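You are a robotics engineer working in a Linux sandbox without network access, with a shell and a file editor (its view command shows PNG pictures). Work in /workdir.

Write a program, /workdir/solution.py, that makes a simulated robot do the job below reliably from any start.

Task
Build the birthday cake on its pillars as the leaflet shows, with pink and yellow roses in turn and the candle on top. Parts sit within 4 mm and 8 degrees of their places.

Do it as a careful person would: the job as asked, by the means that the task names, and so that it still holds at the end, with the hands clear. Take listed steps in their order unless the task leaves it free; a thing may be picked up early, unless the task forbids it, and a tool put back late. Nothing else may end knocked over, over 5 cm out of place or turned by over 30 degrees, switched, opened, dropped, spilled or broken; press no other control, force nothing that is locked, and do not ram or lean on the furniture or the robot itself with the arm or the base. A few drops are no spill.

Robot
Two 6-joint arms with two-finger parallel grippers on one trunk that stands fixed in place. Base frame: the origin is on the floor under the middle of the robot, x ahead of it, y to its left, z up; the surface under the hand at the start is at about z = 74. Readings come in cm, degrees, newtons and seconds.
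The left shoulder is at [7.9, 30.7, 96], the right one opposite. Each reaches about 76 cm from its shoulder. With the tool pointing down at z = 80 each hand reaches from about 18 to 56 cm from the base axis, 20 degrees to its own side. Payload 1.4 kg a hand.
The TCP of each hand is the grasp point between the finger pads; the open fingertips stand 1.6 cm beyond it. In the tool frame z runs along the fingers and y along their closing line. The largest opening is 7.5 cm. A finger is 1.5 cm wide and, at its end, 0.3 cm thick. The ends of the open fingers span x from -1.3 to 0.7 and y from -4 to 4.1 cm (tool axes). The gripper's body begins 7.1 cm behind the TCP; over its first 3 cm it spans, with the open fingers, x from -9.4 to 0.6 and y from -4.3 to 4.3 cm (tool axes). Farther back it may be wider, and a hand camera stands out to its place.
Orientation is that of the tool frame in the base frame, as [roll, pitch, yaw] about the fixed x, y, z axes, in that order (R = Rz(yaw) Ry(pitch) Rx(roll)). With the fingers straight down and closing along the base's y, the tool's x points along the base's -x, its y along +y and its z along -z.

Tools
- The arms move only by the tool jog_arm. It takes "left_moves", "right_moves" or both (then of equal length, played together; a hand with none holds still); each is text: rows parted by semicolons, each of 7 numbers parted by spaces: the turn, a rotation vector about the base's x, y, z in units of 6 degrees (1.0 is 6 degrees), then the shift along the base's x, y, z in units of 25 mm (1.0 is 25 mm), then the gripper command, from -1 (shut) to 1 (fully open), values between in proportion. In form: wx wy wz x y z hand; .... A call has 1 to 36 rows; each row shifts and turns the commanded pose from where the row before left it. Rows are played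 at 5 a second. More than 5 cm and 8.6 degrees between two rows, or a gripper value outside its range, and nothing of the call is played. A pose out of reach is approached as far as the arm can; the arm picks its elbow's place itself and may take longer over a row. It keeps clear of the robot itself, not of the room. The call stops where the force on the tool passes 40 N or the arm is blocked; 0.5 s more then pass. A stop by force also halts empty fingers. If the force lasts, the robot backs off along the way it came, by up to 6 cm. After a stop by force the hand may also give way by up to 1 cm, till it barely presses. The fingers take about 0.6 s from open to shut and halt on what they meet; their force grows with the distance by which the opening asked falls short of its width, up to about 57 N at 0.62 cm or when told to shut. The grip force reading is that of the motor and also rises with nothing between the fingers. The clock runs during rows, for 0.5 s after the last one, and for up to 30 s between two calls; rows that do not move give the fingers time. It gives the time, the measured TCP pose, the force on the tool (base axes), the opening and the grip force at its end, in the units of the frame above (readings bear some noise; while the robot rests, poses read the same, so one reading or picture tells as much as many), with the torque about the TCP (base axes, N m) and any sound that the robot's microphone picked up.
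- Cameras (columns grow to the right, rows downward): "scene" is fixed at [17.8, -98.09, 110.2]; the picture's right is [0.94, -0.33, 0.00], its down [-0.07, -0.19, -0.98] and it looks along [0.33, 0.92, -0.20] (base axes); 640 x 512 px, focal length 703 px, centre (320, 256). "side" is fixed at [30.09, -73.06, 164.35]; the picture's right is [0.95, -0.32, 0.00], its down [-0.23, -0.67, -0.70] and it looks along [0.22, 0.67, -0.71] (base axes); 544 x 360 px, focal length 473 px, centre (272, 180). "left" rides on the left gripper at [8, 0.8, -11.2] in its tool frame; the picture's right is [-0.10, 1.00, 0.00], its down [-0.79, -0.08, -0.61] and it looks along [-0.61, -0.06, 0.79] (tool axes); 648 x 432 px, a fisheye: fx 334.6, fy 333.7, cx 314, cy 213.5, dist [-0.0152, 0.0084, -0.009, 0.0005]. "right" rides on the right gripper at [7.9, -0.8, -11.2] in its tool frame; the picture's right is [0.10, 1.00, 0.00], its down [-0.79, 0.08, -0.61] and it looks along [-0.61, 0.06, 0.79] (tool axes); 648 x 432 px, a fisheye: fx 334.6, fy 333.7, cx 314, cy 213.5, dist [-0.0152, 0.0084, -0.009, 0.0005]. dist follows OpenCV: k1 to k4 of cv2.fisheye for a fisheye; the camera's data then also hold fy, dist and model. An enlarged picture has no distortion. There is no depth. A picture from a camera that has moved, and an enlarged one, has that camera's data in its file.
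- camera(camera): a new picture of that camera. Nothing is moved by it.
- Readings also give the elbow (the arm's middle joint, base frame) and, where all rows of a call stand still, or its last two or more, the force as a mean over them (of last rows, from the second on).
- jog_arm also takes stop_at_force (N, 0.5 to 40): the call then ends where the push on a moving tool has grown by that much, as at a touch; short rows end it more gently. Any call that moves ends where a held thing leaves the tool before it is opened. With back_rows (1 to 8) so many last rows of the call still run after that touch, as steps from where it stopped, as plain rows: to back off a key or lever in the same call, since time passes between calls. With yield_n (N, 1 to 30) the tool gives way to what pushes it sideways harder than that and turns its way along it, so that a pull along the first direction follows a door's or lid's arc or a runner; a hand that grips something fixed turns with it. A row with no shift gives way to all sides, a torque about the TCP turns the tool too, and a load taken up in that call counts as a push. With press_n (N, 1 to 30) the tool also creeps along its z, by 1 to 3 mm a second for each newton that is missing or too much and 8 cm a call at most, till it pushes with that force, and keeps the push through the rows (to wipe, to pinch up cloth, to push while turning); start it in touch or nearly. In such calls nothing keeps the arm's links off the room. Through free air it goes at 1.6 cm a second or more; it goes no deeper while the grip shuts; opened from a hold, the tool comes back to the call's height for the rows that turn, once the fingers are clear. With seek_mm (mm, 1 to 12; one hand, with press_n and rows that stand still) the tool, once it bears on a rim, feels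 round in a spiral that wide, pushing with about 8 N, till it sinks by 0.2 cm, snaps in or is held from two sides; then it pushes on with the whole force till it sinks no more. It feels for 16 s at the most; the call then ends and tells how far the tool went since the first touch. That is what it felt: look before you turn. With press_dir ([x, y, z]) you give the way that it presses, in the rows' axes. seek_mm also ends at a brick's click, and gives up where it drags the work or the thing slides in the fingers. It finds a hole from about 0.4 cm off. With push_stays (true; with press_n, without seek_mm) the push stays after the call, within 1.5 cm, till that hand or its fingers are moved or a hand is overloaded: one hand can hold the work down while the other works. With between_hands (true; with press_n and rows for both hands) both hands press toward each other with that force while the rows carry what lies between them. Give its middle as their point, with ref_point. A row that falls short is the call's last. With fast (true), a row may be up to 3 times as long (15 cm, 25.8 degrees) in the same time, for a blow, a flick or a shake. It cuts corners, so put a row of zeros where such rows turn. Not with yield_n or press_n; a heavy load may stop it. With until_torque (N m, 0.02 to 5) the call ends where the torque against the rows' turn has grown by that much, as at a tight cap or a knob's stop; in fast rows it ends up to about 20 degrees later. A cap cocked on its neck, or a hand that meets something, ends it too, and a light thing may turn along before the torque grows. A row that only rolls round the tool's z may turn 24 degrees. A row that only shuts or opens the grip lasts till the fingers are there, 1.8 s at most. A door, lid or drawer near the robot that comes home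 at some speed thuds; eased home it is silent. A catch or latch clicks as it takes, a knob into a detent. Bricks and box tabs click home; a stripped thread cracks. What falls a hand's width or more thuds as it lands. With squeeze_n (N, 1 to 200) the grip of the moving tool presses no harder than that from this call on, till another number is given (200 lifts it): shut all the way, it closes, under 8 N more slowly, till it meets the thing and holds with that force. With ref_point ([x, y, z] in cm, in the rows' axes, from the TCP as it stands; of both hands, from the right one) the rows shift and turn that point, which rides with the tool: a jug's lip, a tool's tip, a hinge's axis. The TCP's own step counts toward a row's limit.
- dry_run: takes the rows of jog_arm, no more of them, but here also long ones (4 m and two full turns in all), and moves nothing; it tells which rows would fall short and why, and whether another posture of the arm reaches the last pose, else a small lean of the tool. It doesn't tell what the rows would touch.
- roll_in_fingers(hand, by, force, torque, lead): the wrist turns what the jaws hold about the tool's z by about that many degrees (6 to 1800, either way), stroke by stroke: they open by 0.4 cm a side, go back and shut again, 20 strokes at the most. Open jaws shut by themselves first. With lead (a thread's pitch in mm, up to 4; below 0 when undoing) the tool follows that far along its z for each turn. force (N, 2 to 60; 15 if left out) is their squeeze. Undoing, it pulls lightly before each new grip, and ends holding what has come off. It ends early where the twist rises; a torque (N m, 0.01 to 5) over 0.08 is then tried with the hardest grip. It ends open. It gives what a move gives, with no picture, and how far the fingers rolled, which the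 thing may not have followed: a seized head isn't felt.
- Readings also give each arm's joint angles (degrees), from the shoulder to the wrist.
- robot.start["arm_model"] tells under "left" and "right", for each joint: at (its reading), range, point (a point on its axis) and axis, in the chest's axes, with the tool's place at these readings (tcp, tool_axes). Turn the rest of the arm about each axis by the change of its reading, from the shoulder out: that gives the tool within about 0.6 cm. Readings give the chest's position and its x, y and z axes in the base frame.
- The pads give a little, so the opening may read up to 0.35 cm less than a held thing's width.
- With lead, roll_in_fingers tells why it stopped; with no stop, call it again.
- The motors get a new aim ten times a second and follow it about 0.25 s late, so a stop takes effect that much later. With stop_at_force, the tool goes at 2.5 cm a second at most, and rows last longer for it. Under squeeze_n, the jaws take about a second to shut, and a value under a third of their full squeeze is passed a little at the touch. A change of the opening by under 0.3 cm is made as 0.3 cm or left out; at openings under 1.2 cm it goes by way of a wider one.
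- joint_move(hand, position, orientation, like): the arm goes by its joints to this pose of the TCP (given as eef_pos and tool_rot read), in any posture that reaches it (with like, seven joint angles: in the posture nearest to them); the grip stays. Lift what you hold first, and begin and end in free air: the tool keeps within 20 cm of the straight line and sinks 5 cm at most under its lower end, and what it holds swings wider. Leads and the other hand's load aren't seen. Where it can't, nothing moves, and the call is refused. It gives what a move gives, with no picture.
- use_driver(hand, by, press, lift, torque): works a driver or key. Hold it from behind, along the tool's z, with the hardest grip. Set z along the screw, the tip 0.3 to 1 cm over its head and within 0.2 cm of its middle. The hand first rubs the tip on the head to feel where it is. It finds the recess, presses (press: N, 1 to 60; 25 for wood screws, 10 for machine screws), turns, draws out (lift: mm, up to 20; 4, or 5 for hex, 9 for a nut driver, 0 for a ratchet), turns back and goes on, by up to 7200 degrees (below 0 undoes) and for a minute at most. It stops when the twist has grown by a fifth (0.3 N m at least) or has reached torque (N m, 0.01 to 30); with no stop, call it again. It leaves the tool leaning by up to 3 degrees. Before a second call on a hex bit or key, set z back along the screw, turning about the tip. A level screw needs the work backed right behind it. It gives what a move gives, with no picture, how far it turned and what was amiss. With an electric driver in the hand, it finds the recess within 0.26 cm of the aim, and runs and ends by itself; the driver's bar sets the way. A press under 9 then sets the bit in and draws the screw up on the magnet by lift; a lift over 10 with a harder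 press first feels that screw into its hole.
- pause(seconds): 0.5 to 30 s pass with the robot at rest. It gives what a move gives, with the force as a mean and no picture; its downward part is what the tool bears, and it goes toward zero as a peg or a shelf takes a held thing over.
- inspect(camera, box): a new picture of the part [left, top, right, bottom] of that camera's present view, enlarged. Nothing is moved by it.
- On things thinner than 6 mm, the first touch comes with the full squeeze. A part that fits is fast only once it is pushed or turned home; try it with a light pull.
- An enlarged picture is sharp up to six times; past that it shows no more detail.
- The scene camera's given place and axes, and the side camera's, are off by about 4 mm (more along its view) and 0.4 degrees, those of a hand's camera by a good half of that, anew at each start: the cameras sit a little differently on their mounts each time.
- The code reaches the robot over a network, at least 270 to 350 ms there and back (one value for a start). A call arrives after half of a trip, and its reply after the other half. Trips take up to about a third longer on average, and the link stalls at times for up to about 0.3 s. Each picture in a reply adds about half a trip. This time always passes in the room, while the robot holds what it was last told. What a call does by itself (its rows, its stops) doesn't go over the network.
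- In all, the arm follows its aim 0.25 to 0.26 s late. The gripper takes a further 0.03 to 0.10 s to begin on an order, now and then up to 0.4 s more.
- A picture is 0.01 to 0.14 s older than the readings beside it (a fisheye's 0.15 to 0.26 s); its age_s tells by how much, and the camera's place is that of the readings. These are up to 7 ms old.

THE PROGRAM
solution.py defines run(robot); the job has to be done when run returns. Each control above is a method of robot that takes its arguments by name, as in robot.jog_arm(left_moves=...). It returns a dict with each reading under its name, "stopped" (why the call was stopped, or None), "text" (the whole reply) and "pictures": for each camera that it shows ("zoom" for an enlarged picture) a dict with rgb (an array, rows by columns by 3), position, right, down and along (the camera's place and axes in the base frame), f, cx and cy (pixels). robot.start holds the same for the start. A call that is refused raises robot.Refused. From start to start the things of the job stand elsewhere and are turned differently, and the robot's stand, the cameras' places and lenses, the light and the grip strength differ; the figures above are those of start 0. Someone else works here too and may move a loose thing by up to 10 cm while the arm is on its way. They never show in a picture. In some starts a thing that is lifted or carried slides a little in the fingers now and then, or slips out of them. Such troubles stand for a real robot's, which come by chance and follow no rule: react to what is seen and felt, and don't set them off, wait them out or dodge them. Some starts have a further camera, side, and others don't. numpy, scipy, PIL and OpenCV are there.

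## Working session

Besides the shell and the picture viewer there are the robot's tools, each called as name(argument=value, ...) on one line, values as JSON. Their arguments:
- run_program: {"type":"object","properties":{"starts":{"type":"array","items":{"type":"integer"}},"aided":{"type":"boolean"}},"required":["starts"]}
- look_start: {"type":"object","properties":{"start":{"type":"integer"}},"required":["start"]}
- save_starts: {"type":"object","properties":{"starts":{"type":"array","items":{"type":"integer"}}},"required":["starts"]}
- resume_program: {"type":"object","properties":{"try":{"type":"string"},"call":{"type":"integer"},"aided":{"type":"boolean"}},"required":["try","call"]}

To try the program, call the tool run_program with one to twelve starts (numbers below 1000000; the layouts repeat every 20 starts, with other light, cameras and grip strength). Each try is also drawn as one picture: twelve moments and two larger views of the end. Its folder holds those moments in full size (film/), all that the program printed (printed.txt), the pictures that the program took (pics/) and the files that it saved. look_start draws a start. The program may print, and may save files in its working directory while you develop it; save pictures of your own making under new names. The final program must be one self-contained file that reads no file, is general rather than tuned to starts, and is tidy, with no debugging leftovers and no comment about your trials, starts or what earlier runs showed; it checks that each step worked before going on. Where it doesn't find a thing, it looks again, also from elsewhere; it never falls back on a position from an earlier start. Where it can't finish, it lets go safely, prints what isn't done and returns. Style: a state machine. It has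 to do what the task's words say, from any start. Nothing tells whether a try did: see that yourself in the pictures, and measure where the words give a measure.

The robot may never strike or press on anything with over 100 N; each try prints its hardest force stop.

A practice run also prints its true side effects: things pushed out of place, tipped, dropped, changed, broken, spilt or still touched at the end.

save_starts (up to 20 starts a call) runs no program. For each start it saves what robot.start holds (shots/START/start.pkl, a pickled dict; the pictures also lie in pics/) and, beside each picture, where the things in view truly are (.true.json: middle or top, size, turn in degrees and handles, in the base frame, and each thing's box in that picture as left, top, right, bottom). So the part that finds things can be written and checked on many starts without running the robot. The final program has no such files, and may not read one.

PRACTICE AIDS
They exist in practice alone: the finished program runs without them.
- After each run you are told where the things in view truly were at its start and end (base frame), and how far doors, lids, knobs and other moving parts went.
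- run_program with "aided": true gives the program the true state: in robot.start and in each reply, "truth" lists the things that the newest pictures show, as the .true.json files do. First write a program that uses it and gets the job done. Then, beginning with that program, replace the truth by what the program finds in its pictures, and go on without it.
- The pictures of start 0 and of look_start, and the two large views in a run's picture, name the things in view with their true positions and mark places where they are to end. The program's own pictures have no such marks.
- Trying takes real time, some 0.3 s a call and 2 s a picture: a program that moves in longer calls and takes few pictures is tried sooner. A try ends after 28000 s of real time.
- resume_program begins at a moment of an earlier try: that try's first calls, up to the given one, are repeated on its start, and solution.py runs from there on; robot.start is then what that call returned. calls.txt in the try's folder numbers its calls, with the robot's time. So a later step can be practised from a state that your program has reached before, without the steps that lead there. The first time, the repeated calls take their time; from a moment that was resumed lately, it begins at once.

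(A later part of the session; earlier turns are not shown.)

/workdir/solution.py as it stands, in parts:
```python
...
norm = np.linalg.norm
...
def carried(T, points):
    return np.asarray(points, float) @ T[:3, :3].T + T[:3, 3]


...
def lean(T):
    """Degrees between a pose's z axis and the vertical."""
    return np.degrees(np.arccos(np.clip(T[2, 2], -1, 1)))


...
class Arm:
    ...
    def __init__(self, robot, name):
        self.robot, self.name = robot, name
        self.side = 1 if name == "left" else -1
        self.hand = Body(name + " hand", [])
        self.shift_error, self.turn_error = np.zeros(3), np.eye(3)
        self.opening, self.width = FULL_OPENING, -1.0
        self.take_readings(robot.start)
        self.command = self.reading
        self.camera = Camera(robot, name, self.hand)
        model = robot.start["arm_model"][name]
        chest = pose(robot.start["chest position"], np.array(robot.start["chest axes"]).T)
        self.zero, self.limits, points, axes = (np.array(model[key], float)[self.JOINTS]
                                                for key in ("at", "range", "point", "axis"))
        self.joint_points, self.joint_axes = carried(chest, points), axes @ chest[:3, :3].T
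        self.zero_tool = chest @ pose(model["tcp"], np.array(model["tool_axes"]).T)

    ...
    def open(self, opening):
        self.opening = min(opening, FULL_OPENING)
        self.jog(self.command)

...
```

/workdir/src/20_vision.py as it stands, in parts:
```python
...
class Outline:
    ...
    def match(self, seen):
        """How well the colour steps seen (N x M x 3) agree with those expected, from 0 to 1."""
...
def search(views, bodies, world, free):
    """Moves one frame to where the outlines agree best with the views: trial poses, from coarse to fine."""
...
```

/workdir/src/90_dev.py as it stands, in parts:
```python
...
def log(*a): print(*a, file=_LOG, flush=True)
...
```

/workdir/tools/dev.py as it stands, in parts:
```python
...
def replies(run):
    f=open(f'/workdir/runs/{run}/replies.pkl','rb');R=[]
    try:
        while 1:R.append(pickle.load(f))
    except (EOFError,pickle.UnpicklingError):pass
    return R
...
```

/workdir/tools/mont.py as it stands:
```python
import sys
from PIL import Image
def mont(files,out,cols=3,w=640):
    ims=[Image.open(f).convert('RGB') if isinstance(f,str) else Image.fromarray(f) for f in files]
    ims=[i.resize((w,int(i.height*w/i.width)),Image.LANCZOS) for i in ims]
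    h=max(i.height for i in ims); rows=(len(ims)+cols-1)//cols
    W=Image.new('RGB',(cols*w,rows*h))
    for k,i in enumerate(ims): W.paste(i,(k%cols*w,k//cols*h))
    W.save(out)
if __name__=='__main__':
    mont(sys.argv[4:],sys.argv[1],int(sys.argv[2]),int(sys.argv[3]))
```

```bash
cd /workdir && cat > tools/slides.py <<'E'
exec(open('/workdir/tools/dev.py').read())
import os,runpy;os.makedirs('/tmp/w',exist_ok=True);os.chdir('/tmp/w')
for d in sorted(glob.glob(f'/workdir/runs/{sys.argv[1]}*'),key=lambda d:int(d.split('start')[1])):
    G=runpy.run_path(d+'/solution.py');S=pickle.load(open(d+'/states.pkl','rb'));out=[]
    for k in sorted(S):
        n,j=G['thaw'](S[k],None)
        if n in('carry','insert'):
            D=j.grasp@j.part.local;p=carried(D,(0,0,j.part.kind.tip[0]+.8))-(0,0,j.part.kind.tip[0]+.8)
            out.append(f"{norm(p)*10:.0f}mm{lean(D):.0f}d"+('>' if n=='carry' else ' '))
    print(d.split('start')[1],''.join(out))
E
python3 tools/slides.py 009; cat > /tmp/a.py <<'E'
exec(open('/workdir/tools/dev.py').read())
Q=[]
for s in (0,2,3,4,5,6,7,8,9,10,11,12):
    R=replies(f'009_start{s}')
    q=np.array([o[a+'_joint angles'] for n,kw,o in R if n=='jog_arm' for a in('left','right')]);Q.append(q);print(s,np.sort(q[:,3])[:3],end=' ')
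Q=np.vstack(Q);print(Q.min(0),Q.max(0),R[0][2]['arm_model']['left']['range'])
E
python3 /tmp/a.py
```

```text
0 1mm1d>1mm1d 1mm0d>2mm1d 2mm1d>2mm1d 1mm0d>1mm0d 1mm0d>1mm0d 1mm0d>2mm1d 1mm0d>1mm0d 2mm2d>1mm2d 
2 2mm1d>2mm1d 2mm1d>2mm1d 2mm0d>2mm0d 2mm1d>2mm1d 1mm1d>1mm1d 1mm0d>1mm0d 1mm0d>1mm1d 1mm1d>1mm1d 0mm0d>1mm0d 1mm0d>1mm0d 1mm0d>1mm0d 1mm2d>1mm1d 3mm1d>3mm0d 
3 1mm0d>0mm1d 3mm1d>3mm1d 2mm0d>2mm0d 1mm0d>2mm1d 2mm0d>1mm0d 1mm0d>2mm0d 1mm0d>1mm0d 0mm0d>1mm0d 1mm0d>2mm3d 1mm0d>1mm0d 2mm0d>2mm1d 1mm1d>1mm1d 
4 1mm1d>1mm1d 2mm1d>3mm1d 2mm1d>2mm1d 2mm0d>3mm1d 2mm1d>2mm1d 0mm0d>1mm0d 1mm1d>2mm1d 1mm0d>1mm1d 2mm0d>2mm0d 3mm2d>2mm2d 1mm0d>1mm0d 3mm1d>2mm1d 1mm2d>2mm2d 
5 1mm1d>2mm1d 3mm1d>3mm1d 3mm1d>3mm1d 2mm1d>2mm1d 0mm0d>1mm0d 2mm0d>4mm0d 2mm3d>2mm2d 1mm0d>1mm1d 0mm0d>1mm0d 2mm2d>1mm2d 1mm0d>1mm0d 3mm2d>2mm1d 1mm1d>1mm1d 
6 1mm0d>1mm1d 2mm0d>2mm0d 2mm1d>1mm1d 1mm1d>1mm1d 1mm0d>1mm0d 1mm1d>1mm1d 1mm0d>1mm0d 1mm0d>1mm0d 1mm1d>1mm1d 1mm0d>1mm0d 1mm0d>2mm0d 
7 3mm0d>2mm1d 4mm1d>3mm1d 0mm1d>1mm0d 2mm1d>1mm1d 1mm0d>1mm0d 2mm0d>1mm0d 1mm0d>1mm0d 2mm1d>1mm1d 1mm0d>1mm1d 2mm0d>2mm0d 1mm0d>0mm0d 4mm1d>1mm1d 2mm2d>2mm1d 
8 2mm1d>2mm1d 1mm0d>1mm1d 3mm1d>3mm1d 3mm1d>2mm1d 2mm1d>2mm0d 2mm0d>3mm0d 2mm2d>2mm2d 1mm0d>0mm0d 1mm0d>1mm0d 1mm0d>1mm0d 1mm0d>0mm0d 4mm1d>1mm2d 1mm1d>1mm1d 
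9 2mm1d>2mm1d 3mm1d>4mm1d 1mm1d>1mm1d 2mm1d>1mm0d 1mm1d>1mm1d 1mm0d>1mm0d 2mm0d>2mm0d 1mm0d>1mm1d 1mm0d>1mm0d 1mm0d>1mm1d 1mm0d>1mm0d 4mm1d>1mm1d 1mm1d>2mm0d 
10 3mm1d>3mm1d 2mm0d>2mm1d 1mm1d>1mm1d 3mm1d>3mm1d 2mm1d>1mm0d 2mm0d>2mm0d 1mm0d>1mm0d 1mm1d>2mm2d 0mm1d>3mm1d 2mm1d>2mm0d 1mm0d>0mm0d 
11 2mm1d>3mm1d 1mm0d>2mm1d 1mm1d>3mm0d 1mm1d>1mm1d 1mm0d>2mm0d 2mm0d>3mm1d 1mm0d>1mm1d 1mm0d>1mm0d 1mm1d>1mm1d 1mm0d>1mm0d 2mm0d>2mm0d 5mm1d>1mm2d 1mm1d>1mm0d 
12 3mm0d>2mm1d 2mm1d>2mm1d 3mm0d>2mm1d 1mm1d>1mm1d 1mm0d>0mm0d 2mm0d>2mm0d 1mm1d>1mm0d 1mm0d>1mm0d 2mm0d>2mm0d 2mm0d>2mm0d 1mm0d>1mm0d 5mm2d>2mm2d 2mm1d>2mm0d 
0 [19.6 22.3 26.7] 2 [32.1 34.8 43. ] 3 [30.5 37.1 38.1] 4 [26.6 28.1 30.8] 5 [33.6 33.7 34.2] 6 [30.5 32.4 36.1] 7 [22.1 32.4 38.4] 8 [26.5 34.2 37.8] 9 [24.2 32.8 36.9] 10 [21.3 25.9 38.8] 11 [30.4 39.  39. ] 12 [23.2 23.8 28.8] [-45.3  -6.8   0.   19.6  -4.8  46.1 -77.1] [ 37.2  69.4   0.  127.6  88.  128.   70.5] [[-148.0, 173.0], [-88.0, 118.0], [0.0, 0.0], [2.0, 175.0], [-88.0, 88.0], [2.0, 178.0], [-118.0, 118.0]]
```

```bash
cd /workdir && cat > tools/forces.py <<'E'
import re,glob,sys,numpy as np
np.set_printoptions(suppress=True,linewidth=200,precision=1)
num=lambda s:np.array(s.split(),float)
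for d in sorted(glob.glob(f'/workdir/runs/{sys.argv[1]}*'),key=lambda d:int(d.split('start')[1])):
    st=None;F={};ins=[];cur=None
    for l in open(d+'/log.txt'):
        if re.match('[A-Z]+ t=',l):
            st=l.split()[0]
            if st=='INSERT':cur=[];ins.append(cur)
        m=re.search(r'jog#.*F \[(.*?)\]',l)
        if m:
            F.setdefault(st,[]).append(num(m[1]))
            if st=='INSERT':cur.append(num(m[1]))
    free=np.array(F.get('CARRY',[])+F.get('ALIGN',[]))
    print(d.split('start')[1].ljust(4),'free max',np.abs(free).max(0),'appr',np.abs(F['APPROACH']).max(0),'insert xy/z',' '.join('%.0f/%.0f'%(np.linalg.norm(np.array(c)[:,:2],axis=1).max(),np.array(c)[:,2].max()) for c in ins if c))
E
python3 tools/forces.py 009; grep -h -A4 "^CHECK" runs/009*/log.txt | grep fit | awk '{k=$2; for(i=1;i<=NF;i++) if($i=="sup"){s=$(i+1);n=$(i+2)}; if(!(k in m)||s<m[k])m[k]=s; if(!(k in c)||n<c[k])c[k]=n} END{for(k in m)print k,m[k],c[k]}'; grep -h "hand . err" runs/009*/log.txt | awk '{print $(NF-1)}' | sort -n | sed -n '1p;5p;20p;100p'
```

```text
0    free max [3.1 2.1 1.4] appr [13.5 11.9 35. ] insert xy/z 2/1 1/1 2/0 2/1 3/1 1/1 1/1 4/1
2    free max [3.4 3.3 2.1] appr [3.  1.6 1.8] insert xy/z 1/1 2/0 2/1 3/1 2/0 1/1 2/0 1/1 1/2 1/1 1/0 3/2 2/2
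3    free max [4.3 2.7 2.3] appr [3.3 2.1 1.7] insert xy/z 3/1 3/0 3/1 2/1 1/2 1/1 2/0 3/2 1/1 2/1 1/0 2/1
4    free max [4.4 2.4 1.9] appr [3.5 1.7 1.4] insert xy/z 2/1 1/1 2/2 2/1 2/1 1/0 2/0 2/1 1/0 1/3 1/0 2/1 2/0
5    free max [4.6 3.  2.4] appr [3.4 1.9 1.5] insert xy/z 3/1 3/1 3/1 2/3 2/0 1/1 1/0 2/1 1/1 1/1 1/1 2/0 1/1
6    free max [3.2 2.1 1.7] appr [3.7 2.1 1.3] insert xy/z 3/1 1/1 1/1 2/1 2/1 1/0 1/1 3/1 1/1 1/1 1/2
7    free max [2.9 2.1 1.5] appr [2.8 2.  1.3] insert xy/z 1/1 3/3 1/1 1/1 2/1 1/1 2/2 2/1 2/1 1/1 1/3 3/1 2/1
8    free max [4.5 2.4 2.5] appr [3.3 1.5 1.5] insert xy/z 2/1 2/1 1/1 1/1 3/0 1/1 2/1 1/1 1/1 2/1 2/-0 2/0 2/1
9    free max [3.4 2.5 1.6] appr [3.5 1.8 1.8] insert xy/z 1/1 2/1 1/2 1/1 2/0 1/0 2/0 3/0 1/1 1/0 3/0 1/0 3/0
10   free max [3.9 2.6 1.8] appr [3.4 1.2 1.4] insert xy/z 2/1 3/1 1/1 1/1 2/0 1/0 1/2 2/3 1/1 3/1 1/1
11   free max [4.1 2.2 1.7] appr [3.  1.8 1.6] insert xy/z 1/1 1/0 2/1 1/0 2/1 1/1 1/0 1/1 1/0 2/2 1/1 1/0 2/0
12   free max [3.5 2.4 2.4] appr [4.  1.8 1.5] insert xy/z 4/4 3/1 1/1 3/0 2/0 1/2 2/2 3/1 1/1 2/5 1/1 2/2 2/0
pillar 0.76 101
plate 0.95 191
yellow 0.90 42
pink 0.89 35
candle 0.96 135
top 0.99 150
0.58
0.75
0.80
0.85
```

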